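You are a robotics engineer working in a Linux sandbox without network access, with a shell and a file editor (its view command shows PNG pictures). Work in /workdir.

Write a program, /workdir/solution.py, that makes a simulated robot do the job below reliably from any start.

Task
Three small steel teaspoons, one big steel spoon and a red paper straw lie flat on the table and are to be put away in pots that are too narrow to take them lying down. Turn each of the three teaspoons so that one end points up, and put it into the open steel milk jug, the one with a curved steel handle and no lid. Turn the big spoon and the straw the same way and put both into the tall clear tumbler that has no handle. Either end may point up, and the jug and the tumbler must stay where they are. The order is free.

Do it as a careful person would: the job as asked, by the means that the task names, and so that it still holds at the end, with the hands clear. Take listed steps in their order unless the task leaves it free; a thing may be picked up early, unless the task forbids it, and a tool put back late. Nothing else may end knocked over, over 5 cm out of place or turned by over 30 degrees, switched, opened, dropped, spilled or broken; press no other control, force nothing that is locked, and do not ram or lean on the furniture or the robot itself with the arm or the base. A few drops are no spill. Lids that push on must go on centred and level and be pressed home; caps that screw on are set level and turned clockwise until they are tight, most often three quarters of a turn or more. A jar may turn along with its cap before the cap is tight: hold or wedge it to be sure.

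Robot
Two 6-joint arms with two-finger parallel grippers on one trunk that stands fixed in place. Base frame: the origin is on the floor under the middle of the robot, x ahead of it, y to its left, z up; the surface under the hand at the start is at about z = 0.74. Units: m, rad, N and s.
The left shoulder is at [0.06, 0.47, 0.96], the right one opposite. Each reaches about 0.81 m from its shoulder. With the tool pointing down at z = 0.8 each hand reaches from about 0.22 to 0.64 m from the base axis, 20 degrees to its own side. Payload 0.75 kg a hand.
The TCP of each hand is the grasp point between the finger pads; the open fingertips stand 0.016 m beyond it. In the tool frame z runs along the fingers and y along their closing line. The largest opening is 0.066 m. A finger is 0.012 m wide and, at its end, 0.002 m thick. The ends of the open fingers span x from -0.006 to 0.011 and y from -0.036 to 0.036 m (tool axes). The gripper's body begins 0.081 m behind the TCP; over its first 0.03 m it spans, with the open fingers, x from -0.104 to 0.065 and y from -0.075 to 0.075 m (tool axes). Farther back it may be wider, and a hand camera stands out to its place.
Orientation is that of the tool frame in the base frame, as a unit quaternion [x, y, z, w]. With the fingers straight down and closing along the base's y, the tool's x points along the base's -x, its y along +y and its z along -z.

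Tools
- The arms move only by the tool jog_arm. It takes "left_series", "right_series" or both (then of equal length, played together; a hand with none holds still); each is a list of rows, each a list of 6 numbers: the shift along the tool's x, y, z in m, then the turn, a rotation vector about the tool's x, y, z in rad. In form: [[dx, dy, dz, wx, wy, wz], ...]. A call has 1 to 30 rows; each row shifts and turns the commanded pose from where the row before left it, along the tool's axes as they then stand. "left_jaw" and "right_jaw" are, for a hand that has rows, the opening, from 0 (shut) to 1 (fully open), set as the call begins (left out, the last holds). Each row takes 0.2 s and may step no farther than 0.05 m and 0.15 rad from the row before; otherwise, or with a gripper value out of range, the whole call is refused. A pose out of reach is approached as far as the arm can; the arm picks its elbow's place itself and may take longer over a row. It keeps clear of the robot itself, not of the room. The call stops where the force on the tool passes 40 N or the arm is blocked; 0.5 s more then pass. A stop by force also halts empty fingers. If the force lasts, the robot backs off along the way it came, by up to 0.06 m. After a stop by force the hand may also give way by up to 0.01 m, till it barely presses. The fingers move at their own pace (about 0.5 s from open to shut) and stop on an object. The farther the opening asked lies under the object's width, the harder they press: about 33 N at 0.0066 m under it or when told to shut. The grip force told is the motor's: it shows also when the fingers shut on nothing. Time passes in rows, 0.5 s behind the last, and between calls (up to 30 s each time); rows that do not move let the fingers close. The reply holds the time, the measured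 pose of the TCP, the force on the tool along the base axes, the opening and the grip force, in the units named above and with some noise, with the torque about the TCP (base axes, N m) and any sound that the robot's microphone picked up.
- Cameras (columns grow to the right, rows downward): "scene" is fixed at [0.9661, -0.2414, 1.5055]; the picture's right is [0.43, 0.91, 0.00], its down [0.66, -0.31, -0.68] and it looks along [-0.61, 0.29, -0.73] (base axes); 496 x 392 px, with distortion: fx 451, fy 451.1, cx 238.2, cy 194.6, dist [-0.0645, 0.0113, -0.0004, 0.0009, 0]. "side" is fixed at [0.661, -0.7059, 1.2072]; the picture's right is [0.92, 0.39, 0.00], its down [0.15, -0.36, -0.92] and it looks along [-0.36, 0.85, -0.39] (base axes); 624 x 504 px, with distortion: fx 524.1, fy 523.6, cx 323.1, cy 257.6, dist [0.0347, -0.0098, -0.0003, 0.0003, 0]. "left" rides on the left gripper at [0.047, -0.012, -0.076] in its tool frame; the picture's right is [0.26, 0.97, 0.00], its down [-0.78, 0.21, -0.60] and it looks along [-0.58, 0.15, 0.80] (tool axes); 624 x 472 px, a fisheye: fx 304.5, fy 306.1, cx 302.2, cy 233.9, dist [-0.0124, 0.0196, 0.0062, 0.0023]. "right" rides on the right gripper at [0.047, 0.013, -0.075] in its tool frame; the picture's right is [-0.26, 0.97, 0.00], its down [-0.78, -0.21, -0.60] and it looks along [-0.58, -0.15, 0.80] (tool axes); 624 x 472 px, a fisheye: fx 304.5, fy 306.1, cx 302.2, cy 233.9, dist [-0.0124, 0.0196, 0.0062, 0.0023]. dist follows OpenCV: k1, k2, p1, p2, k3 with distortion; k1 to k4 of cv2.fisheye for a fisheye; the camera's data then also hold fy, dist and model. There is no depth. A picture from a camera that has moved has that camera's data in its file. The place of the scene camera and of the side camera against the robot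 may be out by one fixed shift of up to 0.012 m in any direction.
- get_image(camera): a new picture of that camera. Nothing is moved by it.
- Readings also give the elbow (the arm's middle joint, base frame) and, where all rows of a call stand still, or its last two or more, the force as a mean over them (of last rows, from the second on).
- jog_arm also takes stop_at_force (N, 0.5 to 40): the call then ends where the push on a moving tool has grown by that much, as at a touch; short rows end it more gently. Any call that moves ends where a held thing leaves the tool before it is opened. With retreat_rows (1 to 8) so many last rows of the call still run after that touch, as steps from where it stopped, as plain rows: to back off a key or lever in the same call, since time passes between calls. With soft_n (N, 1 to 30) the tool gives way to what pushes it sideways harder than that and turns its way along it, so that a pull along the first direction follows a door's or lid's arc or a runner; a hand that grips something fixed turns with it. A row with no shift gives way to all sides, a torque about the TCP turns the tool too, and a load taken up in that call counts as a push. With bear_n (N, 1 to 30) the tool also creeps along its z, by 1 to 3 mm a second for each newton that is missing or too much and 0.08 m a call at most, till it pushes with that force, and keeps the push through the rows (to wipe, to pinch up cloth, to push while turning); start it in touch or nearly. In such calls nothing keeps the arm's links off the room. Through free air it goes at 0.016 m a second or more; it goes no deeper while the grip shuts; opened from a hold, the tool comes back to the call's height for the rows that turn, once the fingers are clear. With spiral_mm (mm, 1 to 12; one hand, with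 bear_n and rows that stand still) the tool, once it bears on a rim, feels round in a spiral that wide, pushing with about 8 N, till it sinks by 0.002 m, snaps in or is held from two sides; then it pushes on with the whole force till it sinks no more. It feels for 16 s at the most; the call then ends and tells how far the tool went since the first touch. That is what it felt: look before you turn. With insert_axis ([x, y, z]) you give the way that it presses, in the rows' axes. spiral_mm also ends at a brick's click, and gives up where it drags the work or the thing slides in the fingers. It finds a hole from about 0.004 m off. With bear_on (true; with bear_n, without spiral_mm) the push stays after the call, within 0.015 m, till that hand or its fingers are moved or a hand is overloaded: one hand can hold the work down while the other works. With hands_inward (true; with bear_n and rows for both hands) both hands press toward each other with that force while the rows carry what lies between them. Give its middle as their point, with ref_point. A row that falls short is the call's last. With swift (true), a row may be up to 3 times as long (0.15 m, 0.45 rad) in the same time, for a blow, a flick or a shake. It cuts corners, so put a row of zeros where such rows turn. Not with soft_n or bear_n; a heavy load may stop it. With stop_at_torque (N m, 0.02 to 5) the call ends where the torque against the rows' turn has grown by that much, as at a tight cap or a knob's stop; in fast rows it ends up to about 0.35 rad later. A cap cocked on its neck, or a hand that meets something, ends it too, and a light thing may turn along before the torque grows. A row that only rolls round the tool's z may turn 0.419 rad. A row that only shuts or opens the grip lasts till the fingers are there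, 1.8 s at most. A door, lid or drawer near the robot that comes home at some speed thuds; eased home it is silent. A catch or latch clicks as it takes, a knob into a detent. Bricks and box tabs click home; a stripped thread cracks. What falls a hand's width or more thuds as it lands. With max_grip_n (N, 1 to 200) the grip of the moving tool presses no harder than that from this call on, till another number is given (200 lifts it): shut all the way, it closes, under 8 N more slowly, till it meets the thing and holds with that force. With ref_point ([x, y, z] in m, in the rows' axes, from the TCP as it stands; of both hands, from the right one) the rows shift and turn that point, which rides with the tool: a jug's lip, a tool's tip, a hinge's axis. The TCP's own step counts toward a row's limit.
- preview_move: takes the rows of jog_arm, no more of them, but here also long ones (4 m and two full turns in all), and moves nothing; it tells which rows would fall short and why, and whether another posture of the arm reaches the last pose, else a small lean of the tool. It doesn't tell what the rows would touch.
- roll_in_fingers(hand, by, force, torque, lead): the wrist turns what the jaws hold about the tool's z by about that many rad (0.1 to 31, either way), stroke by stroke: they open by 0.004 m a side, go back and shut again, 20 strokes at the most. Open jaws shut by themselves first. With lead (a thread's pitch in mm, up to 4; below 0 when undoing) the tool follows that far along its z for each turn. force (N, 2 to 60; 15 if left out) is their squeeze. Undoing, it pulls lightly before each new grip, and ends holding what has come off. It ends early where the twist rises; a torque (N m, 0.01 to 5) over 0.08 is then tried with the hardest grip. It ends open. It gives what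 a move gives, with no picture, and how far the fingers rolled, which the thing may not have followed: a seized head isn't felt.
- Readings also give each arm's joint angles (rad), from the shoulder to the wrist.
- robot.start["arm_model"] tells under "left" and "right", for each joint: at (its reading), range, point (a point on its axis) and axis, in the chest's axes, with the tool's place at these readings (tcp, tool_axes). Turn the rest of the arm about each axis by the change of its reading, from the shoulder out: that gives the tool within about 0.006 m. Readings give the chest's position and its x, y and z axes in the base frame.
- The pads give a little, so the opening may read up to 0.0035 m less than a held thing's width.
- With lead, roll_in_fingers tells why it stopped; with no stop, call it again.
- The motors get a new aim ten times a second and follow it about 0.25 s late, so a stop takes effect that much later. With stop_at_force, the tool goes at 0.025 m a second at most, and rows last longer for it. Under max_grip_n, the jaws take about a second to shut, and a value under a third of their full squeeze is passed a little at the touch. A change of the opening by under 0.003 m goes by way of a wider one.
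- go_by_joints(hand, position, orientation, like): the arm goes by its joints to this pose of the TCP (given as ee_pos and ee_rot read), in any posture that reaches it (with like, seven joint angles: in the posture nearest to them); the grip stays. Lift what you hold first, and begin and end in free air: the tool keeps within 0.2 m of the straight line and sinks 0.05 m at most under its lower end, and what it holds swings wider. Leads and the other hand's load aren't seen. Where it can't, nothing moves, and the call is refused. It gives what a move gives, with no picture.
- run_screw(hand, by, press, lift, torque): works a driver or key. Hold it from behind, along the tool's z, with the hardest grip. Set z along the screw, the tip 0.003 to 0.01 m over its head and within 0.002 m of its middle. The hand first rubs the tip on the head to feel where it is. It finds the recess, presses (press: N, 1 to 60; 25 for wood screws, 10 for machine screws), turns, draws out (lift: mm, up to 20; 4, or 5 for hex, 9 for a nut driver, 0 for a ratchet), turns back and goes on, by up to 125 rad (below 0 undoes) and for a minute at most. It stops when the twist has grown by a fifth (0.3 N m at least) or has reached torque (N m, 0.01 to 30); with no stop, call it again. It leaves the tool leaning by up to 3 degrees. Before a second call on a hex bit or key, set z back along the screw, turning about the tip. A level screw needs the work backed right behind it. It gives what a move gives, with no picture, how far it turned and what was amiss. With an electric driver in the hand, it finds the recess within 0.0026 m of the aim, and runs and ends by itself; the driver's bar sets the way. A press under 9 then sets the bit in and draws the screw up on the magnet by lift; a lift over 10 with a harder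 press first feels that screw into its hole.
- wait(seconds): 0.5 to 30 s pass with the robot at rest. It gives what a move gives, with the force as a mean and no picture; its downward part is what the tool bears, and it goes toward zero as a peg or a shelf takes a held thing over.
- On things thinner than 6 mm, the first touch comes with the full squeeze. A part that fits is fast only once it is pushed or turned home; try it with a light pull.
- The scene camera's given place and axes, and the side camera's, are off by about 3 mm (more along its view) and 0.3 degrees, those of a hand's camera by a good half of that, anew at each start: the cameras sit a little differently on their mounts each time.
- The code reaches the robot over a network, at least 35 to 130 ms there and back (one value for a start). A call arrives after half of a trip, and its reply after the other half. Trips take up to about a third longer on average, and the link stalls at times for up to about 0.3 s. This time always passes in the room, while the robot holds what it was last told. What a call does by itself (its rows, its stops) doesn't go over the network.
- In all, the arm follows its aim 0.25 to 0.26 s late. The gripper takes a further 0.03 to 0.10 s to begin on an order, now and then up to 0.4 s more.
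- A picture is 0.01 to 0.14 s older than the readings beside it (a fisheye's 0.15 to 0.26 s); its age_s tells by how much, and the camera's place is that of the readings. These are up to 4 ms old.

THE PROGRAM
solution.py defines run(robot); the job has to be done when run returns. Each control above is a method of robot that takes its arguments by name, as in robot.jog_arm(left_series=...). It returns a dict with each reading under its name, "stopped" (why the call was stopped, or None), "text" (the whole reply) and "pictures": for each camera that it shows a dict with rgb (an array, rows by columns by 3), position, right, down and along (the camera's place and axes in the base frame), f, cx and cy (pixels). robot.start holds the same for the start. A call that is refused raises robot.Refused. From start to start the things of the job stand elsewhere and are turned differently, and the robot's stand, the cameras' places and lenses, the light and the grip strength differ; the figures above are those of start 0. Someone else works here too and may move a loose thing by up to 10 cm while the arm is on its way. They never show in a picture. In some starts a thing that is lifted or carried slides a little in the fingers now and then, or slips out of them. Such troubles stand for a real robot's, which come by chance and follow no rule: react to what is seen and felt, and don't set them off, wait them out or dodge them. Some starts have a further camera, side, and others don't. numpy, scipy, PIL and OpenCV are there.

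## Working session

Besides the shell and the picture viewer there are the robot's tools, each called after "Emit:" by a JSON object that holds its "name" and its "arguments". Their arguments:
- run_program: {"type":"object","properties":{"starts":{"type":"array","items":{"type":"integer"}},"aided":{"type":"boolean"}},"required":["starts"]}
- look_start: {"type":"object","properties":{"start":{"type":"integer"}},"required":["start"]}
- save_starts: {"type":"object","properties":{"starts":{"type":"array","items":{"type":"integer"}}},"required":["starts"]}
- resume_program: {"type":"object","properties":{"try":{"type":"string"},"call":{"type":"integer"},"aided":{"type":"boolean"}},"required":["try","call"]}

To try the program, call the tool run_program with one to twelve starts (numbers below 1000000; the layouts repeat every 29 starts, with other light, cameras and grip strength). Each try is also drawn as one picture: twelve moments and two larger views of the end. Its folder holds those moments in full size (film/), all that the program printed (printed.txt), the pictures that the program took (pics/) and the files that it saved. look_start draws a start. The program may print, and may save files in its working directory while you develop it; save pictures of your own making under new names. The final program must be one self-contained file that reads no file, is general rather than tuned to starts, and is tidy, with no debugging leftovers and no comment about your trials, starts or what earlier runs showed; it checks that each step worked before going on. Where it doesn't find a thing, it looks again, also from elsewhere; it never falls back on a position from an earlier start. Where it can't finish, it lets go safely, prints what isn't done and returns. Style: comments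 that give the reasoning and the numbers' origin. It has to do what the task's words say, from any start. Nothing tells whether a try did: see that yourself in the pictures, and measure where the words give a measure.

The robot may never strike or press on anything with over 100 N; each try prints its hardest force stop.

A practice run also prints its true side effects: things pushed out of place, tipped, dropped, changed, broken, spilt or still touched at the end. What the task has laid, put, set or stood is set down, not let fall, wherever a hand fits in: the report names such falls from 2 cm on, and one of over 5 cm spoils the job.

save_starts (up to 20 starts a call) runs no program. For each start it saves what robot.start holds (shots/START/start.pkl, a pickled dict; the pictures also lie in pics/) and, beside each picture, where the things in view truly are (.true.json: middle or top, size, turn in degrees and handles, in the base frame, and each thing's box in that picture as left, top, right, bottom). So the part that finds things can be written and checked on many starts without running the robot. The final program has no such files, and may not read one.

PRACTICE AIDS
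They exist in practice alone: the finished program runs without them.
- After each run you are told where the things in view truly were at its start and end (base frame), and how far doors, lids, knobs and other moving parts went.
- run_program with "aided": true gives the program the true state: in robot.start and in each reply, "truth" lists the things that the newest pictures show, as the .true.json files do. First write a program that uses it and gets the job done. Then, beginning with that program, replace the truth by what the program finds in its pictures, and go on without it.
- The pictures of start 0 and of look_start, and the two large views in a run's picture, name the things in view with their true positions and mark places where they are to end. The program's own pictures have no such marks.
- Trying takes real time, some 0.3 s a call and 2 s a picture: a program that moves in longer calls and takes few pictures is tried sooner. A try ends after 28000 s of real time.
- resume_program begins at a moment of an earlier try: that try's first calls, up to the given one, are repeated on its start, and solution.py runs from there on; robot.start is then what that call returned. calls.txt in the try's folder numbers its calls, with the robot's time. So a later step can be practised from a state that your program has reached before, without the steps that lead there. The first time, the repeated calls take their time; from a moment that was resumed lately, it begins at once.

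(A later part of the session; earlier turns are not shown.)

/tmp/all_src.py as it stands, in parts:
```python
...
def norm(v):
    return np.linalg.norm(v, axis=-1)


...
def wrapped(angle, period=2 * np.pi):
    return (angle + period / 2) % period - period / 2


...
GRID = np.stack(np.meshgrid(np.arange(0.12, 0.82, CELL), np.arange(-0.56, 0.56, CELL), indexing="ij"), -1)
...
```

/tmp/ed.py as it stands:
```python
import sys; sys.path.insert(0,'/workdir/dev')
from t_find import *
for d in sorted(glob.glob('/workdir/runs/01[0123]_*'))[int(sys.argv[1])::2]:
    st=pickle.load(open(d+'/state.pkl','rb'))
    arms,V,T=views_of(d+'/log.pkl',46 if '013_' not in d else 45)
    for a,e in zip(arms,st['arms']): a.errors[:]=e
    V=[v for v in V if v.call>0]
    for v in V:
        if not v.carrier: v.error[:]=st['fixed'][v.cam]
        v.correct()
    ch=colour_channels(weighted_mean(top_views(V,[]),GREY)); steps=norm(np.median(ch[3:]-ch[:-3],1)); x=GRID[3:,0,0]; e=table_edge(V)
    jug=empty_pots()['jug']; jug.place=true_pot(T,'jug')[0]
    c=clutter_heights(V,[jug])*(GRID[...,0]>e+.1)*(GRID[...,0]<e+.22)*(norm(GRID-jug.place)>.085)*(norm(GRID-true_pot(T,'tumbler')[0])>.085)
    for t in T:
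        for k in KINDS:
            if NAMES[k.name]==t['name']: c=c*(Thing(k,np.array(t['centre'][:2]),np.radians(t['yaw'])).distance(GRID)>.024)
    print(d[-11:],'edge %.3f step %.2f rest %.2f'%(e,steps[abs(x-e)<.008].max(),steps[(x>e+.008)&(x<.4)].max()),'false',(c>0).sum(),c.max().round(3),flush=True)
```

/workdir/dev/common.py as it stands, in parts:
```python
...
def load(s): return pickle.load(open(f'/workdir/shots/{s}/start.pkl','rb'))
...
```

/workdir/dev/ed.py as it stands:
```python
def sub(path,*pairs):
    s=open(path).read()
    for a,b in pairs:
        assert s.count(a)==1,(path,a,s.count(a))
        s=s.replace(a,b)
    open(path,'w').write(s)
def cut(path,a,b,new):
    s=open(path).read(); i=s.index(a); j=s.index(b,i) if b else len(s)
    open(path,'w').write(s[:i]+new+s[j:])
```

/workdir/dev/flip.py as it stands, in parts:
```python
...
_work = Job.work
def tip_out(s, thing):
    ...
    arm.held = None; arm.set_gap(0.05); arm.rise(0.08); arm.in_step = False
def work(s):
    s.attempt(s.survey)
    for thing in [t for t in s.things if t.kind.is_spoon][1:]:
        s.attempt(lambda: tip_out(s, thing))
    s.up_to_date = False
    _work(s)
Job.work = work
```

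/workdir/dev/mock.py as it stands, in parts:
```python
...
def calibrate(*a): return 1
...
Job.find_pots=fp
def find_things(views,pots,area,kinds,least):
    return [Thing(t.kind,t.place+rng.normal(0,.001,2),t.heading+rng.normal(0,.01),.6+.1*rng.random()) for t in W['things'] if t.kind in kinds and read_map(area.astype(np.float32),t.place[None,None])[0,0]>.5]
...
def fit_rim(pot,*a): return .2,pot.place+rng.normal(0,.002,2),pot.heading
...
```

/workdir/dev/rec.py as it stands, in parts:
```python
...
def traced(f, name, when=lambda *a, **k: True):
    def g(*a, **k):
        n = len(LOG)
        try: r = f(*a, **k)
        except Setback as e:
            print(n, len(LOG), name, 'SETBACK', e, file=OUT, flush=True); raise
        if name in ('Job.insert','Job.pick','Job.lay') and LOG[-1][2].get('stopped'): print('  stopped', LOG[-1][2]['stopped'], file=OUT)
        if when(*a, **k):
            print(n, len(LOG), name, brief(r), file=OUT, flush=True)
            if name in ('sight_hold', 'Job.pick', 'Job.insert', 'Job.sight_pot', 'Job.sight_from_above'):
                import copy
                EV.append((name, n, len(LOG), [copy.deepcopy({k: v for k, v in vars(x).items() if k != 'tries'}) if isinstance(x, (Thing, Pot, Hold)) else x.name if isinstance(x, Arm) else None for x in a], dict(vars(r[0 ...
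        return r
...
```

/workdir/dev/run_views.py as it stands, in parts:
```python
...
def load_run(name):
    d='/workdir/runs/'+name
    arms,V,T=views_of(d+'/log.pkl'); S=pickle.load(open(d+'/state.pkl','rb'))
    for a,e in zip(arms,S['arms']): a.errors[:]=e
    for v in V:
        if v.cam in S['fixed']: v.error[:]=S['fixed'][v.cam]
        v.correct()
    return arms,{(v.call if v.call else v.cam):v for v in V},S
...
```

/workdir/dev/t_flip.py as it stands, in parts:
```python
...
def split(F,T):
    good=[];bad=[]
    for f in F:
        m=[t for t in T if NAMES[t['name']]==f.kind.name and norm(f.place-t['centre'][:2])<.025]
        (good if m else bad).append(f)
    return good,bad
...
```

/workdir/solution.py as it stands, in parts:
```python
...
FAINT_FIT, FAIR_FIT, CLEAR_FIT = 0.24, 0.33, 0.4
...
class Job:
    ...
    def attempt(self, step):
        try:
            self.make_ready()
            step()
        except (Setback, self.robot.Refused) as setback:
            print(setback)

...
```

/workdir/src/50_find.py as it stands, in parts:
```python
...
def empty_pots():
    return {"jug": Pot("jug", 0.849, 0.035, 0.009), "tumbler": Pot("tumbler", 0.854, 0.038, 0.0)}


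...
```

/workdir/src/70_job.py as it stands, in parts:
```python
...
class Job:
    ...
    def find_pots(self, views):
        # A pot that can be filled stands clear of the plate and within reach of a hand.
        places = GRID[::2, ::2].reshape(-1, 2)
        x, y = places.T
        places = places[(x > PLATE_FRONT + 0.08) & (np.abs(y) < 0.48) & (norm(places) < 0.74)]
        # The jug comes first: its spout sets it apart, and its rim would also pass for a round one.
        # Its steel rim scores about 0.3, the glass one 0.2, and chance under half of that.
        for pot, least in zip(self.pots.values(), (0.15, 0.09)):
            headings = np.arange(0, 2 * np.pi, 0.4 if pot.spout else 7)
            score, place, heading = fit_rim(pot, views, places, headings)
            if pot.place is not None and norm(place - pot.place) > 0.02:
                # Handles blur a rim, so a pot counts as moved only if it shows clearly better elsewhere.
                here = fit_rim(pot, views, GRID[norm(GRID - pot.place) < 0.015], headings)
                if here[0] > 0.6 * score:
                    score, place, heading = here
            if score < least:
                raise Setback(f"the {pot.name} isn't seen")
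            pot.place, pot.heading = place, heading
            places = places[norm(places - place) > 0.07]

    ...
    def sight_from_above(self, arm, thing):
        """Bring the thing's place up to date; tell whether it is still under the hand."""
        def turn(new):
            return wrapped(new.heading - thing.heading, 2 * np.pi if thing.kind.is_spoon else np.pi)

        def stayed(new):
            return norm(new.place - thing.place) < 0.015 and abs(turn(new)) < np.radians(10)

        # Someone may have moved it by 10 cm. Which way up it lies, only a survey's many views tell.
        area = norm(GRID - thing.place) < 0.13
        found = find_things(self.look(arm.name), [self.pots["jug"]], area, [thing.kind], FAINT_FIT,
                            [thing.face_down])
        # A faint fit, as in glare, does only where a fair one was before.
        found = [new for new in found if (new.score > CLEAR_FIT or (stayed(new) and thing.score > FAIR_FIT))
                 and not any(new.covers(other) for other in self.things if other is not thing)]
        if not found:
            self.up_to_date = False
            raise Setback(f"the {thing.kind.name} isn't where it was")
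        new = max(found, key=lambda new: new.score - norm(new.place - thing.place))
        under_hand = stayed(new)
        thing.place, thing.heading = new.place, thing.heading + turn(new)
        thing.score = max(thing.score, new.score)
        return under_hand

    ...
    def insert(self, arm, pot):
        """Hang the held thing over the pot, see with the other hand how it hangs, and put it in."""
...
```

```bash
cd /workdir && python3 - <<'EOF'
import sys; sys.path.insert(0,'dev')
from ed import sub,cut
cut('src/70_job.py',"            if pot.place is not None and norm(place - pot.place) > 0.02:","            if score < least:",
'''            if pot.place is not None:
                # What stands in a pot costs its rim up to 40 % of the score, and may pass for a
                # spout. So it counts as moved or turned only if it shows better than that otherwise.
                here = fit_rim(pot, views, GRID[norm(GRID - pot.place) < 0.015], np.array([pot.heading]))
                if here[0] > 0.6 * score:
                    (score, place, heading), least = here, 0.6 * least
''')
sub('dev/mock.py',("def find_things(views,pots,area,kinds,least):","def find_things(views,pots,area,kinds,least,*a):"))
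EOF
cd dev && cat > t_pot4.py <<'EOF'
from run_views import *
import re
for d in sorted(glob.glob('/workdir/runs/01[1-48]_*')):
    L=open(d+'/out.txt').read().splitlines(); r0=None; loaded=None
    for i,l in enumerate(L):
        if ' calibrate ' not in l: continue
        r=[[float(x) for x in re.findall(r'-?\d+\.\d*',m)] for m in L[i+1:i+3] if 'fit_rim' in m]
        if r0 is None: r0=r; continue
        if len(r)==2 and abs(wrapped(r[0][3]-r0[0][3]))<.5 and r[0][0]>.18 and r[1][0]>.11: continue
        arms,V,S=loaded=loaded or load_run(d.split('/')[-1]); end=int(l.split()[0])
        ks=[k for k in sorted(k for k in V if isinstance(k,int)) if k<end]; vs=[V[k] for k in ks[-(12+len(S['fixed'])):]]
        calibrate(vs,arms); out=d.split('/')[-1][4:]+f' {end}'
        for p,a,b in zip(empty_pots().values(),r0,r+[[np.nan]*4]):
            h=fit_rim(p,vs,GRID[norm(GRID-a[1:3])<.015],np.array([a[3]]))
            out+=f' | {p.name} best {b[0]:.3f} here {h[0]:.3f} moved {1000*norm(h[1]-a[1:3]):.1f} turn {wrapped(h[2]-a[3]):.2f}'
        print(out,flush=True)
EOF
python3 t_pot4.py
```

```text
start86 269 | jug best 0.212 here 0.272 moved 0.5 turn -0.01 | tumbler best 0.146 here 0.147 moved 0.7 turn 0.04
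start105 271 | jug best 0.170 here 0.226 moved 1.6 turn 0.11 | tumbler best 0.159 here 0.165 moved 0.0 turn 0.02
start105 348 | jug best 0.222 here 0.238 moved 1.4 turn 0.07 | tumbler best 0.152 here 0.149 moved 0.0 turn 0.06
start106 190 | jug best 0.185 here 0.229 moved 1.0 turn -0.04 | tumbler best 0.157 here 0.159 moved 2.1 turn -0.07
start503 308 | jug best 0.135 here 0.127 moved 2.1 turn -0.12 | tumbler best nan here 0.157 moved 0.0 turn -0.04
start503 479 | jug best 0.162 here 0.151 moved 4.6 turn -0.10 | tumbler best 0.171 here 0.170 moved 3.6 turn -0.02
start532 356 | jug best 0.246 here 0.246 moved 1.4 turn -0.04 | tumbler best 0.093 here 0.096 moved 3.6 turn -0.03
start532 432 | jug best 0.237 here 0.238 moved 1.8 turn -0.02 | tumbler best 0.109 here 0.109 moved 0.5 turn 0.00
```

```bash
cd /workdir && python3 - <<'EOF'
import sys; sys.path.insert(0,'dev')
from ed import sub
sub('src/70_job.py',('''                # What stands in a pot costs its rim up to 40 % of the score, and may pass for a
                # spout. So it counts as moved or turned only if it shows better than that otherwise.
''','''                # What stands in a pot can halve its rim's score and pass for a spout. So where it stood
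                # a fainter rim will do, unless it shows clearly better at another place or heading.
'''))
import glob,pickle,numpy as np
for d in sorted(glob.glob('runs/01[1-48]_*')):
    L=pickle.load(open(d+'/log.pkl','rb'))
    ins=[tuple(map(int,l.split()[:2])) for l in open(d+'/out.txt') if 'Job.insert' in l]
    for key in ('jug','tumbler'):
        tr=[(n,np.array(t['centre']),t['tilt']) for n,(c,kw,r) in enumerate(L) for t in r.get('truth',[]) if key in t['name']]
        if np.linalg.norm(tr[-1][1]-tr[0][1])>.0015:
            print(d[5:],key,tr[0][1],tr[0][2],[(n,(1000*(b-a))[:2].round().astype(int).tolist(),'in' if any(i<=n<=j+1 for i,j in ins) else 'out') for (_,a,_),(n,b,_) in zip(tr,tr[1:]) if np.linalg.norm(b-a)>.0005])
EOF
cd dev && timeout 500 python3 mock.py 0 12 2>&1 | tail -14 | cut -c1-160
```

```text
0 tR tL> tL tL> tL sR bR | OK 54s  
1 tL tL tL sR bR> bR | OK 33s  
2 tL tL tR sR bR | OK 30s  
3 tR tL tL> tR sR bR | OK 38s  
4 tL tL> tL tL sR bR | OK 48s  
5 tL> tL tL tLr-16> tL sR bR | OK 48s  
6 tL tL tL sR bR | OK 30s  
7 tR> tL tL tL> tL sR bR> bR | OK 48s  
8 tR> tR tL tL sR> sR bR> bR | OK 60s  
9 tR tL tR sR bR | OK 28s  
10 tL> tL tL tR> tL sR bR | OK 43s  
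```

```bash
cd /workdir && python3 - <<'EOF'
import sys; sys.path.insert(0,'dev')
from ed import cut
cut('dev/flip.py','def work(s):','Job.work = work','''def work(s):
    for n in range(4):
        s.attempt(s.survey)
        todo = [t for t in s.things if t.kind.is_spoon][2 if n == 0 else 3:]
        todo = [t for t in todo if not t.face_down]
        if not todo: break
        for thing in todo: s.attempt(lambda: tip_out(s, thing))
        s.up_to_date = False
    _work(s)
''')
EOF
cat src/*.py dev/rec.py dev/flip.py > solution.py && python3 -c "import ast;ast.parse(open('solution.py').read())"
```

```text
(no output)
```

Emit:
{"name": "run_program", "arguments": {"starts": [508,539,542], "aided": true}}

```text
start 508: the program ran to its end; ended at 1027 s after 494 calls; force stops 0; side effects: none; picture: runs/019_start508/film.png
truly, at the start (base frame, m): teaspoon middle [0.396, 0.1, 0.747], turned -18.0 degrees; steel milk jug middle [0.587, 0.19, 0.796], turned 51.0 degrees; teaspoon middle [0.4, 0.226, 0.747], turned -157.0 degrees; teaspoon middle [0.394, 0.348, 0.747], turned -137.0 degrees; dessert spoon middle [0.317, -0.016, 0.749], turned -173.0 degrees; tall tumbler middle [0.545, -0.013, 0.798], turned 154.0 degrees; paper straw middle [0.288, -0.145, 0.743], turned -13.0 degrees
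truly, at the end (base frame, m): teaspoon middle [0.589, 0.174, 0.812], turned -178.0 degrees; steel milk jug middle [0.587, 0.19, 0.796], turned 51.0 degrees; teaspoon middle [0.593, 0.173, 0.813], turned -173.0 degrees; teaspoon middle [0.582, 0.175, 0.811], turned 176.0 degrees; dessert spoon middle [0.524, -0.02, 0.832], turned 26.0 degrees; tall tumbler middle [0.545, -0.013, 0.798], turned 154.0 degrees; paper straw middle [0.575, -0.001, 0.847], turned 0.0 degrees; frother switch middle [0.525, -0.31, 0.769], slid to 0.0 (shut 0.0, open 0.008); frother whisk middle [0.525, -0.43, 0.753], turned to -0.0 degrees (shut 0.0, open 360.0); battery milk frother middle [0.525, -0.299, 0.753], turned -90.0 degrees
truly, parts that move: frother switch slides from 0 (shut) to 8 (open) mm: 0 at the start, 0 to 0 on the way, 0 at the end; frother whisk turns from 0 (shut) to 360 (open) degrees: -0 at the start, -0 to -0 on the way, -0 at the end; moka pot lid turns from 0 (shut) to 112 (open) degrees: -0 at the start, -0 to -0 on the way, -0 at the end; hot plate dial turns from -170 (shut) to 0 (open) degrees: -170 at the start, -170 to -170 on the way, -170 at the end
the fingers missed the big spoon
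the left arm stopped: stopped in row 8 (left hand): the held thing left the tool; the commanded pose is now the measured one
the straw isn't where it was
All five things are put away.

start 539: the program ran to its end; ended at 1084 s after 513 calls; force stops 0; side effects: none; picture: runs/019_start539/film.png
truly, at the start (base frame, m): teaspoon middle [0.32, -0.04, 0.747], turned 0.0 degrees; steel milk jug middle [0.478, 0.03, 0.795], turned 0.0 degrees; teaspoon middle [0.31, 0.05, 0.747], turned 0.0 degrees; teaspoon middle [0.303, 0.107, 0.747], turned 1.0 degrees; dessert spoon middle [0.287, -0.095, 0.749], turned 1.0 degrees; tall tumbler middle [0.562, -0.131, 0.798], turned 133.0 degrees; paper straw middle [0.377, -0.221, 0.743], turned -21.0 degrees
truly, at the end (base frame, m): teaspoon middle [0.467, 0.045, 0.811], turned -152.0 degrees; steel milk jug middle [0.478, 0.03, 0.795], turned 0.0 degrees; teaspoon middle [0.475, 0.028, 0.811], turned 169.0 degrees; teaspoon middle [0.475, 0.019, 0.812], turned 152.0 degrees; dessert spoon middle [0.582, -0.135, 0.833], turned -179.0 degrees; tall tumbler middle [0.562, -0.131, 0.798], turned 133.0 degrees; paper straw middle [0.589, -0.127, 0.842], turned 7.0 degrees; frother switch middle [0.475, -0.41, 0.769], slid to 0.0 (shut 0.0, open 0.008); battery milk frother middle [0.475, -0.399, 0.753], turned -90.0 degrees; frother whisk middle [0.475, -0.53, 0.753], turned to -0.0 degrees (shut 0.0, open 360.0); jar lid middle [0.681, 0.358, 0.863], turned 8.0 degrees
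truly, parts that move: frother switch slides from 0 (shut) to 8 (open) mm: 0 at the start, 0 to 0 on the way, 0 at the end; frother whisk turns from 0 (shut) to 360 (open) degrees: -0 at the start, -0 to -0 on the way, -0 at the end; moka pot lid turns from 0 (shut) to 112 (open) degrees: -0 at the start, -0 to -0 on the way, -0 at the end; hot plate dial turns from -170 (shut) to 0 (open) degrees: -170 at the start, -170 to -170 on the way, -170 at the end
the right arm stopped: out of reach
the big spoon isn't where it was
All five things are put away.

start 542: the program ran to its end; ended at 803 s after 398 calls; force stops 0; side effects: none; picture: runs/019_start542/film.png
truly, at the start (base frame, m): teaspoon middle [0.354, -0.007, 0.747], turned 155.0 degrees; steel milk jug middle [0.57, 0.082, 0.795], turned 88.0 degrees; teaspoon middle [0.352, 0.083, 0.747], turned 169.0 degrees; teaspoon middle [0.328, 0.183, 0.747], turned 151.0 degrees; dessert spoon middle [0.332, -0.117, 0.749], turned 12.0 degrees; tall tumbler middle [0.656, -0.05, 0.798], turned -19.0 degrees; paper straw middle [0.32, -0.262, 0.743], turned -35.0 degrees; frother switch middle [0.525, -0.36, 0.769], slid to 0.0 (shut 0.0, open 0.008); battery milk frother middle [0.525, -0.349, 0.753], turned -90.0 degrees
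truly, at the end (base frame, m): teaspoon middle [0.57, 0.062, 0.806], turned 43.0 degrees; steel milk jug middle [0.57, 0.082, 0.795], turned 88.0 degrees; teaspoon middle [0.563, 0.053, 0.807], turned 95.0 degrees; teaspoon middle [0.568, 0.043, 0.81], turned 95.0 degrees; dessert spoon middle [0.646, -0.07, 0.833], turned 59.0 degrees; tall tumbler middle [0.656, -0.05, 0.798], turned -19.0 degrees; paper straw middle [0.679, -0.028, 0.847], turned -5.0 degrees; frother switch middle [0.525, -0.36, 0.769], slid to 0.0 (shut 0.0, open 0.008); battery milk frother middle [0.525, -0.349, 0.753], turned -90.0 degrees; frother whisk middle [0.525, -0.48, 0.753], turned to -0.0 degrees (shut 0.0, open 360.0)
truly, parts that move: frother switch slides from 0 (shut) to 8 (open) mm: 0 at the start, 0 to 0 on the way, 0 at the end; frother whisk turns from 0 (shut) to 360 (open) degrees: -0 at the start, -0 to -0 on the way, -0 at the end; moka pot lid turns from 0 (shut) to 112 (open) degrees: -0 at the start, -0 to -0 on the way, -0 at the end; hot plate dial turns from -170 (shut) to 0 (open) degrees: -170 at the start, -170 to -170 on the way, -170 at the end
All five things are put away.
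```

```bash
cd /workdir && cat > dev/t_straw.py <<'EOF'
import glob,pickle,numpy as np,sys,re
rows=[]
for d in sorted(sum((glob.glob('/workdir/runs/'+p) for p in sys.argv[1:]),[])):
    L=pickle.load(open(d+'/log.pkl','rb')); lines=open(d+'/out.txt').read().splitlines()
    st=[int(l.split()[0]) for l in lines if 'sight_standing' in l]
    hs=[]; 
    for i,l in enumerate(lines):
        if 'sight_standing' in l: hs.append(int(re.search(r' h(-?\d+)',[m for m in lines[:i] if 'plan_insertion' in m][-1]).group(1)))
    def at(n,key):
        for c,kw,r in L[n-1:n+30]:
            for t in r.get('truth',[]):
                if key in t['name']: return t
    if len(st)<2: continue
    tum=np.array(at(st[0],'tumbler')['centre'][:2]); out=d.split('/')[-1].replace('_start','/')
    for n,key in ((st[-2],'straw'),(st[-1],'straw'),(st[-1],'dessert')):
        t=at(n,key); v=np.array(t['centre'][:2])-tum
        out+=f" |{(t['centre'][2]-.8)*1000:3.0f} {np.hypot(*v)*1000:3.0f} {np.degrees(np.arctan2(v[1],v[0])):4.0f}"
    rows.append((at(st[-1],'straw')['centre'][2],out+f' | h {hs[-2:]}'))
print('run | straw after release z r bearing | straw at end | spoon')
rows.sort(reverse=True)
for z,o in rows[:16]: print(o)
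print('end z',np.round([r[0]-.8 for r in rows],3)*1000)
print('release z',sorted(int(r[1].split('|')[1].split()[0]) for r in rows))
EOF
python3 dev/t_straw.py '01[1-489]_*'; for s in 508 539 542; do grep -o "<[a-z ]*spoon [^>]*D>" runs/019_start$s/out.txt | tr '\n' ' ' | cut -c1-400; echo; done; grep -B3 "out of reach" runs/019_start539/out.txt | cut -c1-150
```

```text
run | straw after release z r bearing | straw at end | spoon
019/542 | 36  21   49 | 47  32   44 | 33  22 -117 | h [50, 50]
019/508 | 36  21   28 | 47  32   22 | 32  22 -162 | h [20, 20]
011/60 | 36  22   66 | 46  30   64 | 41  17   69 | h [60, 65]
013/86 | 36  22   54 | 45  31   52 | 32  21   76 | h [55, 60]
012/79 | 36  22   72 | 45  30   64 | 32  20   81 | h [70, 70]
019/539 | 36  22    5 | 42  27    8 | 33  20  -11 | h [5, 5]
014/125 | 37  22   80 | 42  28   -2 | 32  22   68 | h [65, 65]
018/532 | 37  21   55 | 41  28   86 | 37  24  138 | h [55, 50]
014/113 | 36  22   68 | 41  27  146 | 32  21   62 | h [65, 65]
012/74 | 36  21   11 | 41  26  -67 | 32  21    3 | h [10, 5]
011/61 | 36  21    8 | 41  25   81 | 32  20   -3 | h [5, 0]
011/59 | 36  22    8 | 41  28  -64 | 32  22   13 | h [5, 5]
014/114 | 36  21   11 | 40  27    2 | 32  21  -19 | h [10, 5]
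013/67 | 36  21   65 | 40  25   -9 | 32  21   59 | h [65, 65]
012/78 | 36  22   36 | 40  26   39 | 32  21   61 | h [50, 50]
012/72 | 36  21   -8 | 40  26  -77 | 32  20    6 | h [0, 0]
end z [47. 47. 46. 45. 45. 42. 42. 41. 41. 41. 41. 41. 40. 40. 40. 40. 40. 39.
 39. 39. 39. 39. 39. 39. 38. 38. 38. 38. 38. 38. 37. 37. 37. 37. 37. 37.
 37. 37. 37. 37. 37. 37. 37. 37. 37. 37. 37.]
release z [36, 36, 36, 36, 36, 36, 36, 36, 36, 36, 36, 36, 36, 36, 36, 36, 36, 36, 36, 36, 36, 36, 36, 36, 36, 36, 36, 36, 36, 36, 36, 36, 36, 36, 36, 36, 36, 36, 37, 37, 37, 37, 37, 37, 37, 37, 37]
<teaspoon [ 0.726 -0.477] 271 s0.22D> <teaspoon [ 0.693 -0.474] 270 s0.23D> <big spoon [ 0.404 -0.372] 84 s0.54D> <teaspoon [ 0.725 -0.477] 271 s0.25D> <teaspoon [ 0.726 -0.478] 272 s0.22D> <teaspoon [ 0.693 -0.476] 271 s0.22D> <big spoon [ 0.405 -0.371] 84 s0.57D> <big spoon [ 0.403 -0.371] 84 s0.54D> <big spoon [ 0.403 -0.372] 83 s0.50D> 

<teaspoon [ 0.32  -0.295] 280 s0.40D> <teaspoon [ 0.32  -0.295] 279 s0.47D> <teaspoon [ 0.321 -0.294] 280 s0.47D> <big spoon [0.282 0.212] 338 s0.33D> <teaspoon [ 0.32  -0.292] 280 s0.40D> <big spoon [0.279 0.215] 339 s0.39D> <big spoon [0.272 0.212] 337 s0.32D> <big spoon [0.275 0.216] 339 s0.40D> <big spoon [0.298 0.072] 90 s0.39D> <teaspoon [ 0.476 -0.524] 273 s0.26D> 

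<teaspoon [ 0.446 -0.253] 59 s0.56D> <teaspoon [ 0.445 -0.252] 60 s0.63D> <big spoon [ 0.424 -0.165] 53 s0.55D> <teaspoon [ 0.444 -0.254] 60 s0.58D> <big spoon [ 0.427 -0.166] 51 s0.56D> 
```

```bash
cd /workdir && cat > dev/t_straw2.py <<'EOF'
import glob,pickle,numpy as np,sys,re
for name in sys.argv[1:]:
    d='/workdir/runs/'+name.replace('/','_start')
    L=pickle.load(open(d+'/log.pkl','rb')); lines=open(d+'/out.txt').read().splitlines()
    i=[i for i,l in enumerate(lines) if 'sight_standing' in l][-1]; end=int(lines[i].split()[0])
    m=[m for m in lines[:i] if 'plan_insertion' in m][-1]; h=np.radians(int(re.search(r' h(-?\d+)',m).group(1))); beg=int(m.split()[0])
    R=np.array([[np.cos(h),np.sin(h),0],[-np.sin(h),np.cos(h),0],[0,0,1]]); print(name)
    for n in range(beg+2,end-1):
        c,kw,r=L[n]; T={t['name']:t for t in r.get('truth',[])}
        if 'tall tumbler' not in T or 'paper straw' not in T or 'dessert spoon' not in T: continue
        o=np.array([*T['tall tumbler']['centre'][:2],.746]); s,b=T['paper straw'],T['dessert spoon']
        bc=np.array(b['centre']); ax=bc-b['handles'][0]; ax/=np.linalg.norm(ax)
        f=lambda p:(R@(np.array(p)-o)*1000).round().astype(int).tolist()
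        if bc[2]<.93: print('  ',n,'straw',f(s['centre']),s['tilt'],'spoon mid',f(bc),'tip',f(bc+.0945*ax),'tilt',b['tilt'],'open' if any(k.endswith('jaw') for k in kw) else '')
EOF
python3 dev/t_straw2.py 011/60 013/86 012/79 019/508 014/113
```

```text
011/60
   202 straw [22, 0, 90] 62 spoon mid [10, 2, 175] tip [3, 2, 81] tilt 85 
   203 straw [22, 0, 90] 62 spoon mid [9, 1, 160] tip [1, 1, 66] tilt 85 
   204 straw [22, 0, 91] 64 spoon mid [9, 0, 151] tip [-2, -2, 57] tilt 85 
   205 straw [26, 0, 95] 70 spoon mid [9, 1, 136] tip [-4, 3, 42] tilt 84 
   206 straw [28, 0, 97] 73 spoon mid [8, 0, 122] tip [0, 0, 28] tilt 85 
   207 straw [29, -1, 98] 75 spoon mid [7, 0, 106] tip [-1, 0, 12] tilt 85 
   208 straw [30, 0, 100] 78 spoon mid [17, 1, 95] tip [-7, 2, 4] tilt 77 open
   209 straw [30, 0, 100] 78 spoon mid [17, 1, 95] tip [-7, 2, 4] tilt 77 
   210 straw [30, 0, 100] 78 spoon mid [17, 1, 95] tip [-7, 2, 4] tilt 77 
013/86
   216 straw [22, -2, 90] 61 spoon mid [10, 2, 173] tip [5, 4, 79] tilt 87 
   217 straw [22, -2, 91] 62 spoon mid [10, 1, 160] tip [4, -3, 66] tilt 87 
   218 straw [26, -3, 94] 70 spoon mid [8, 1, 146] tip [0, 1, 52] tilt 87 
   219 straw [28, -5, 97] 74 spoon mid [8, 1, 130] tip [5, 0, 36] tilt 87 
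   220 straw [29, -5, 98] 77 spoon mid [7, 0, 113] tip [0, -3, 19] tilt 87 
   221 straw [30, -4, 99] 79 spoon mid [6, 1, 101] tip [1, 3, 7] tilt 87 
   222 straw [30, -4, 99] 82 spoon mid [20, 6, 86] tip [-25, -3, 3] tilt 62 open
   223 straw [30, -4, 99] 82 spoon mid [20, 6, 86] tip [-25, -3, 3] tilt 62 
   224 straw [30, -4, 99] 82 spoon mid [20, 6, 86] tip [-25, -3, 3] tilt 62 
012/79
   271 straw [22, 1, 90] 61 spoon mid [15, 1, 172] tip [-2, -5, 79] tilt 82 
   272 straw [22, 1, 90] 61 spoon mid [13, 2, 158] tip [-8, -2, 66] tilt 82 
   273 straw [22, 1, 91] 62 spoon mid [12, 1, 144] tip [-4, -5, 51] tilt 82 
   274 straw [26, 0, 94] 69 spoon mid [11, 2, 131] tip [-10, -2, 39] tilt 82 
   275 straw [28, -1, 97] 73 spoon mid [11, 2, 116] tip [-6, -4, 23] tilt 82 
   276 straw [29, -1, 98] 75 spoon mid [10, 2, 102] tip [-7, -5, 9] tilt 82 
   277 straw [30, -3, 99] 79 spoon mid [20, 4, 86] tip [-26, -5, 4] tilt 63 open
   278 straw [30, -3, 99] 79 spoon mid [20, 4, 86] tip [-26, -5, 4] tilt 63 
   279 straw [30, -3, 99] 79 spoon mid [20, 4, 86] tip [-26, -5, 4] tilt 63 
019/508
   439 straw [21, 3, 90] 67 spoon mid [3, -1, 177] tip [3, -1, 83] tilt 92 
   440 straw [21, 3, 90] 67 spoon mid [2, -1, 162] tip [-2, 1, 68] tilt 92 
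   441 straw [25, 2, 93] 66 spoon mid [2, -1, 148] tip [-2, 1, 54] tilt 92 
   442 straw [27, 2, 96] 69 spoon mid [1, 1, 134] tip [1, 1, 39] tilt 92 
   443 straw [29, 2, 97] 72 spoon mid [0, 1, 120] tip [-3, 2, 26] tilt 92 
   444 straw [29, 2, 98] 74 spoon mid [0, 2, 106] tip [-2, 7, 12] tilt 92 
   445 straw [32, 1, 101] 88 spoon mid [-22, 1, 86] tip [21, 7, 2] tilt 64 open
   446 straw [32, 1, 101] 88 spoon mid [-22, 1, 86] tip [21, 7, 2] tilt 64 
   447 straw [32, 1, 101] 88 spoon mid [-22, 1, 86] tip [21, 7, 2] tilt 64 
014/113
   242 straw [22, 1, 90] 62 spoon mid [13, -4, 174] tip [-2, -7, 81] tilt 83 
   243 straw [22, 1, 90] 62 spoon mid [12, -3, 160] tip [-3, -6, 67] tilt 83 
   244 straw [22, 2, 91] 62 spoon mid [11, -4, 145] tip [-4, -7, 52] tilt 83 
   245 straw [24, 5, 92] 62 spoon mid [9, -5, 130] tip [-6, -8, 37] tilt 83 
   246 straw [25, 5, 93] 64 spoon mid [7, -4, 115] tip [-7, -7, 22] tilt 83 
   247 straw [25, 5, 93] 65 spoon mid [7, -5, 101] tip [-8, -7, 8] tilt 83 
   248 straw [4, 26, 95] 70 spoon mid [21, -1, 86] tip [-23, -1, 2] tilt 63 open
   249 straw [4, 26, 95] 70 spoon mid [21, -1, 86] tip [-23, -1, 2] tilt 63 
   250 straw [4, 26, 95] 70 spoon mid [21, -1, 86] tip [-23, -1, 2] tilt 63 
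```

```bash
cd /workdir && cat > dev/t_straw3.py <<'EOF'
import glob,pickle,numpy as np,sys
rows=[]
for d in sorted(sum((glob.glob('/workdir/runs/'+p) for p in sys.argv[1:]),[])):
    L=pickle.load(open(d+'/log.pkl','rb'))
    t=[t for c,kw,r in L for t in r.get('truth',[]) if 'straw' in t['name']][-1]
    lo,hi=t['foot_top_z']; lean=np.degrees(np.arccos(min(1,(hi-lo-.003)/.197)))
    rows.append((round(t['centre'][2],3),round((lo-.746)*1000),round(lean),d.split('/')[-1].replace('_start','/')))
rows.sort(reverse=True); print([r for r in rows[:10]]); print('foot',sorted(r[1] for r in rows)[-12:],'lean',sorted(r[2] for r in rows)[-12:],len(rows))
EOF
python3 dev/t_straw3.py '01[1-489]_*'
```

```text
[(0.847, 3, 10, '019/542'), (0.847, 3, 10, '019/508'), (0.846, 3, 14, '011/60'), (0.845, 3, 15, '013/86'), (0.845, 3, 15, '012/79'), (0.842, 5, 25, '014/125'), (0.842, 3, 22, '019/539'), (0.841, 5, 26, '012/74'), (0.841, 5, 26, '011/61'), (0.841, 4, 25, '014/113')]
foot [3, 3, 3, 3, 3, 4, 5, 5, 5, 5, 5, 7] lean [27, 27, 27, 28, 28, 28, 29, 29, 29, 29, 29, 29] 47
```

```bash
cd /workdir && grep -E "find_things|SETBACK|fixture" runs/019_start539/out.txt | grep -E "big spoon|SETBACK|fixture" | sed -E 's/<(teaspoon|straw)[^>]*> ?//g; s/ +/ /g' | cut -c1-130; python3 - <<'EOF'
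import pickle
L=pickle.load(open('/workdir/runs/019_start539/log.pkl','rb')); last=None
for n,(c,kw,r) in enumerate(L):
    for t in r.get('truth',[]):
        if 'dessert' in t['name'] and t['centre'][2]<.76:
            k=(round(t['centre'][0],2),round(t['centre'][1],2),round(t['tilt'],-1))
            if k!=last: print(n,t['centre'],t['yaw'],t['tilt']); last=k
EOF
```

```text
45 45 find_things [<big spoon [ 0.289 -0.095] 2 s0.44> ]
fixture roll -105.0
104 104 find_things [<big spoon [ 0.287 -0.095] 2 s0.51> ]
108 108 find_things [<big spoon [ 0.289 -0.094] 361 s0.36>]
fixture roll -105.0
165 165 find_things [<big spoon [ 0.426 -0.074] 193 s0.56> ]
169 169 find_things [<big spoon [ 0.426 -0.074] 194 s0.50>]
fixture roll -120.0
222 222 find_things [<big spoon [0.282 0.212] 338 s0.33D> ]
376 376 find_things [<big spoon [0.279 0.215] 339 s0.39D>]
374 376 Job.sight_from_above SETBACK the big spoon isn't where it was
418 418 find_things [<big spoon [0.272 0.212] 337 s0.32D>]
422 422 find_things [<big spoon [0.275 0.216] 339 s0.40D>]
439 439 find_things [<big spoon [0.298 0.072] 90 s0.39D>]
0 [0.287, -0.095, 0.749] 1.0 0
112 [0.287, -0.093, 0.749] 0.0 1
119 [0.427, -0.073, 0.749] -169.0 14
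174 [0.425, -0.075, 0.754] -166.0 9
177 [0.278, 0.215, 0.75] -22.0 177
426 [0.28, 0.216, 0.75] -22.0 177
427 [0.289, 0.215, 0.756] -22.0 177
431 [0.3, 0.075, 0.75] 89.0 177
```

```bash
cd /workdir && python3 - <<'EOF'
import sys; sys.path.insert(0,'dev')
from ed import sub
sub('src/70_job.py',
('''        # A faint fit, as in glare, does only where a fair one was before.
        found = [new for new in found if (new.score > CLEAR_FIT or (stayed(new) and thing.score > FAIR_FIT))
''','''        # At a new place the fit has to be clear. At the old one, this look or the last has to be fair.
        found = [new for new in found
                 if (max(new.score, thing.score) > FAIR_FIT if stayed(new) else new.score > CLEAR_FIT)
'''))
EOF
dev/build.sh final; diff dev/final_v1.py solution.py; awk 'length>115' solution.py | wc -l; python3 -m pyflakes solution.py 2>&1 | head
```

```text
1640 solution.py
608c608,609
<     """A thing that lies on the table: its middle, and the heading of the end that is to go down."""
---
>     """A thing that lies on the table: its middle, the heading of the end that is to go down, how
>     well its outline fits (1 where the robot has laid it), and whether it has fallen on its face."""
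612c613,614
<     score: float = 0.0
---
>     score: float = 1.0
>     face_down: bool = False
821c823
< def fit_things(kind, maps, places, axes):
---
> def fit_things(kind, face_down, maps, places, axes):
823a826,828
>     if face_down:
>         # The bowl's rim then lies on the table, and the handle's end stands off it.
>         low, high = high, low
879c884,886
<     return [Thing(kind, place, heading, value) for value, place, heading in fits]
---
>     # Face down is the rarer way to lie, so it has to fit a tenth better.
>     return [Thing(kind, place, heading, value * (0.9 if face_down else 1), face_down)
>             for value, place, heading in fits]
890c897
< def find_things(views, pots, area, kinds, least):
---
> def find_things(views, pots, area, kinds, least, faces_down=(False, True)):
895a903,904
>     fits = [thing for kind, face_down in product(kinds, faces_down) if kind.is_spoon or not face_down
>             for thing in fit_things(kind, face_down, maps, places, axes)]
897,898c906
<     for thing in sorted((thing for kind in kinds for thing in fit_things(kind, maps, places, axes)),
<                         key=lambda thing: -thing.score):
---
>     for thing in sorted(fits, key=lambda thing: -thing.score):
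1339c1347
<         self.things = self.likeliest(find_things(views, opaque, off_pots > 0.045, KINDS, FAIR_FIT))
---
>         self.things = self.likeliest(find_things(views, opaque, off_pots > 0.045, KINDS, FAINT_FIT))
1359,1361c1367,1370
<             if pot.place is not None and norm(place - pot.place) > 0.02:
<                 # Handles blur a rim, so a pot counts as moved only if it shows clearly better elsewhere.
<                 here = fit_rim(pot, views, GRID[norm(GRID - pot.place) < 0.015], headings)
---
>             if pot.place is not None:
>                 # What stands in a pot can halve its rim's score and pass for a spout. So where it stood
>                 # a fainter rim will do, unless it shows clearly better at another place or heading.
>                 here = fit_rim(pot, views, GRID[norm(GRID - pot.place) < 0.015], np.array([pot.heading]))
1363c1372
<                     score, place, heading = here
---
>                     (score, place, heading), least = here, 0.6 * least
1422c1431
<         # Someone may have moved it by 10 cm. A faint fit, as in glare, does only where it is expected.
---
>         # Someone may have moved it by 10 cm. Which way up it lies, only a survey's many views tell.
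1424,1425c1433,1437
<         found = find_things(self.look(arm.name), [self.pots["jug"]], area, [thing.kind], FAINT_FIT)
<         found = [new for new in found if (stayed(new) or new.score > CLEAR_FIT)
---
>         found = find_things(self.look(arm.name), [self.pots["jug"]], area, [thing.kind], FAINT_FIT,
>                             [thing.face_down])
>         # At a new place the fit has to be clear. At the old one, this look or the last has to be fair.
>         found = [new for new in found
>                  if (max(new.score, thing.score) > FAIR_FIT if stayed(new) else new.score > CLEAR_FIT)
1432a1445
>         thing.score = max(thing.score, new.score)
1478c1491
<         self.things.insert(0, thing)
---
>         self.things.insert(0, replace(thing, face_down=self.last_taken[0].face_down))
1592c1605
<                 + [f"a {thing.kind.name} lies on the table" for thing in self.things]
---
>                 + [f"a {thing.kind.name} lies on the table" for thing in self.things if thing.score > FAIR_FIT]
0
python3.13: No module named pyflakes
```

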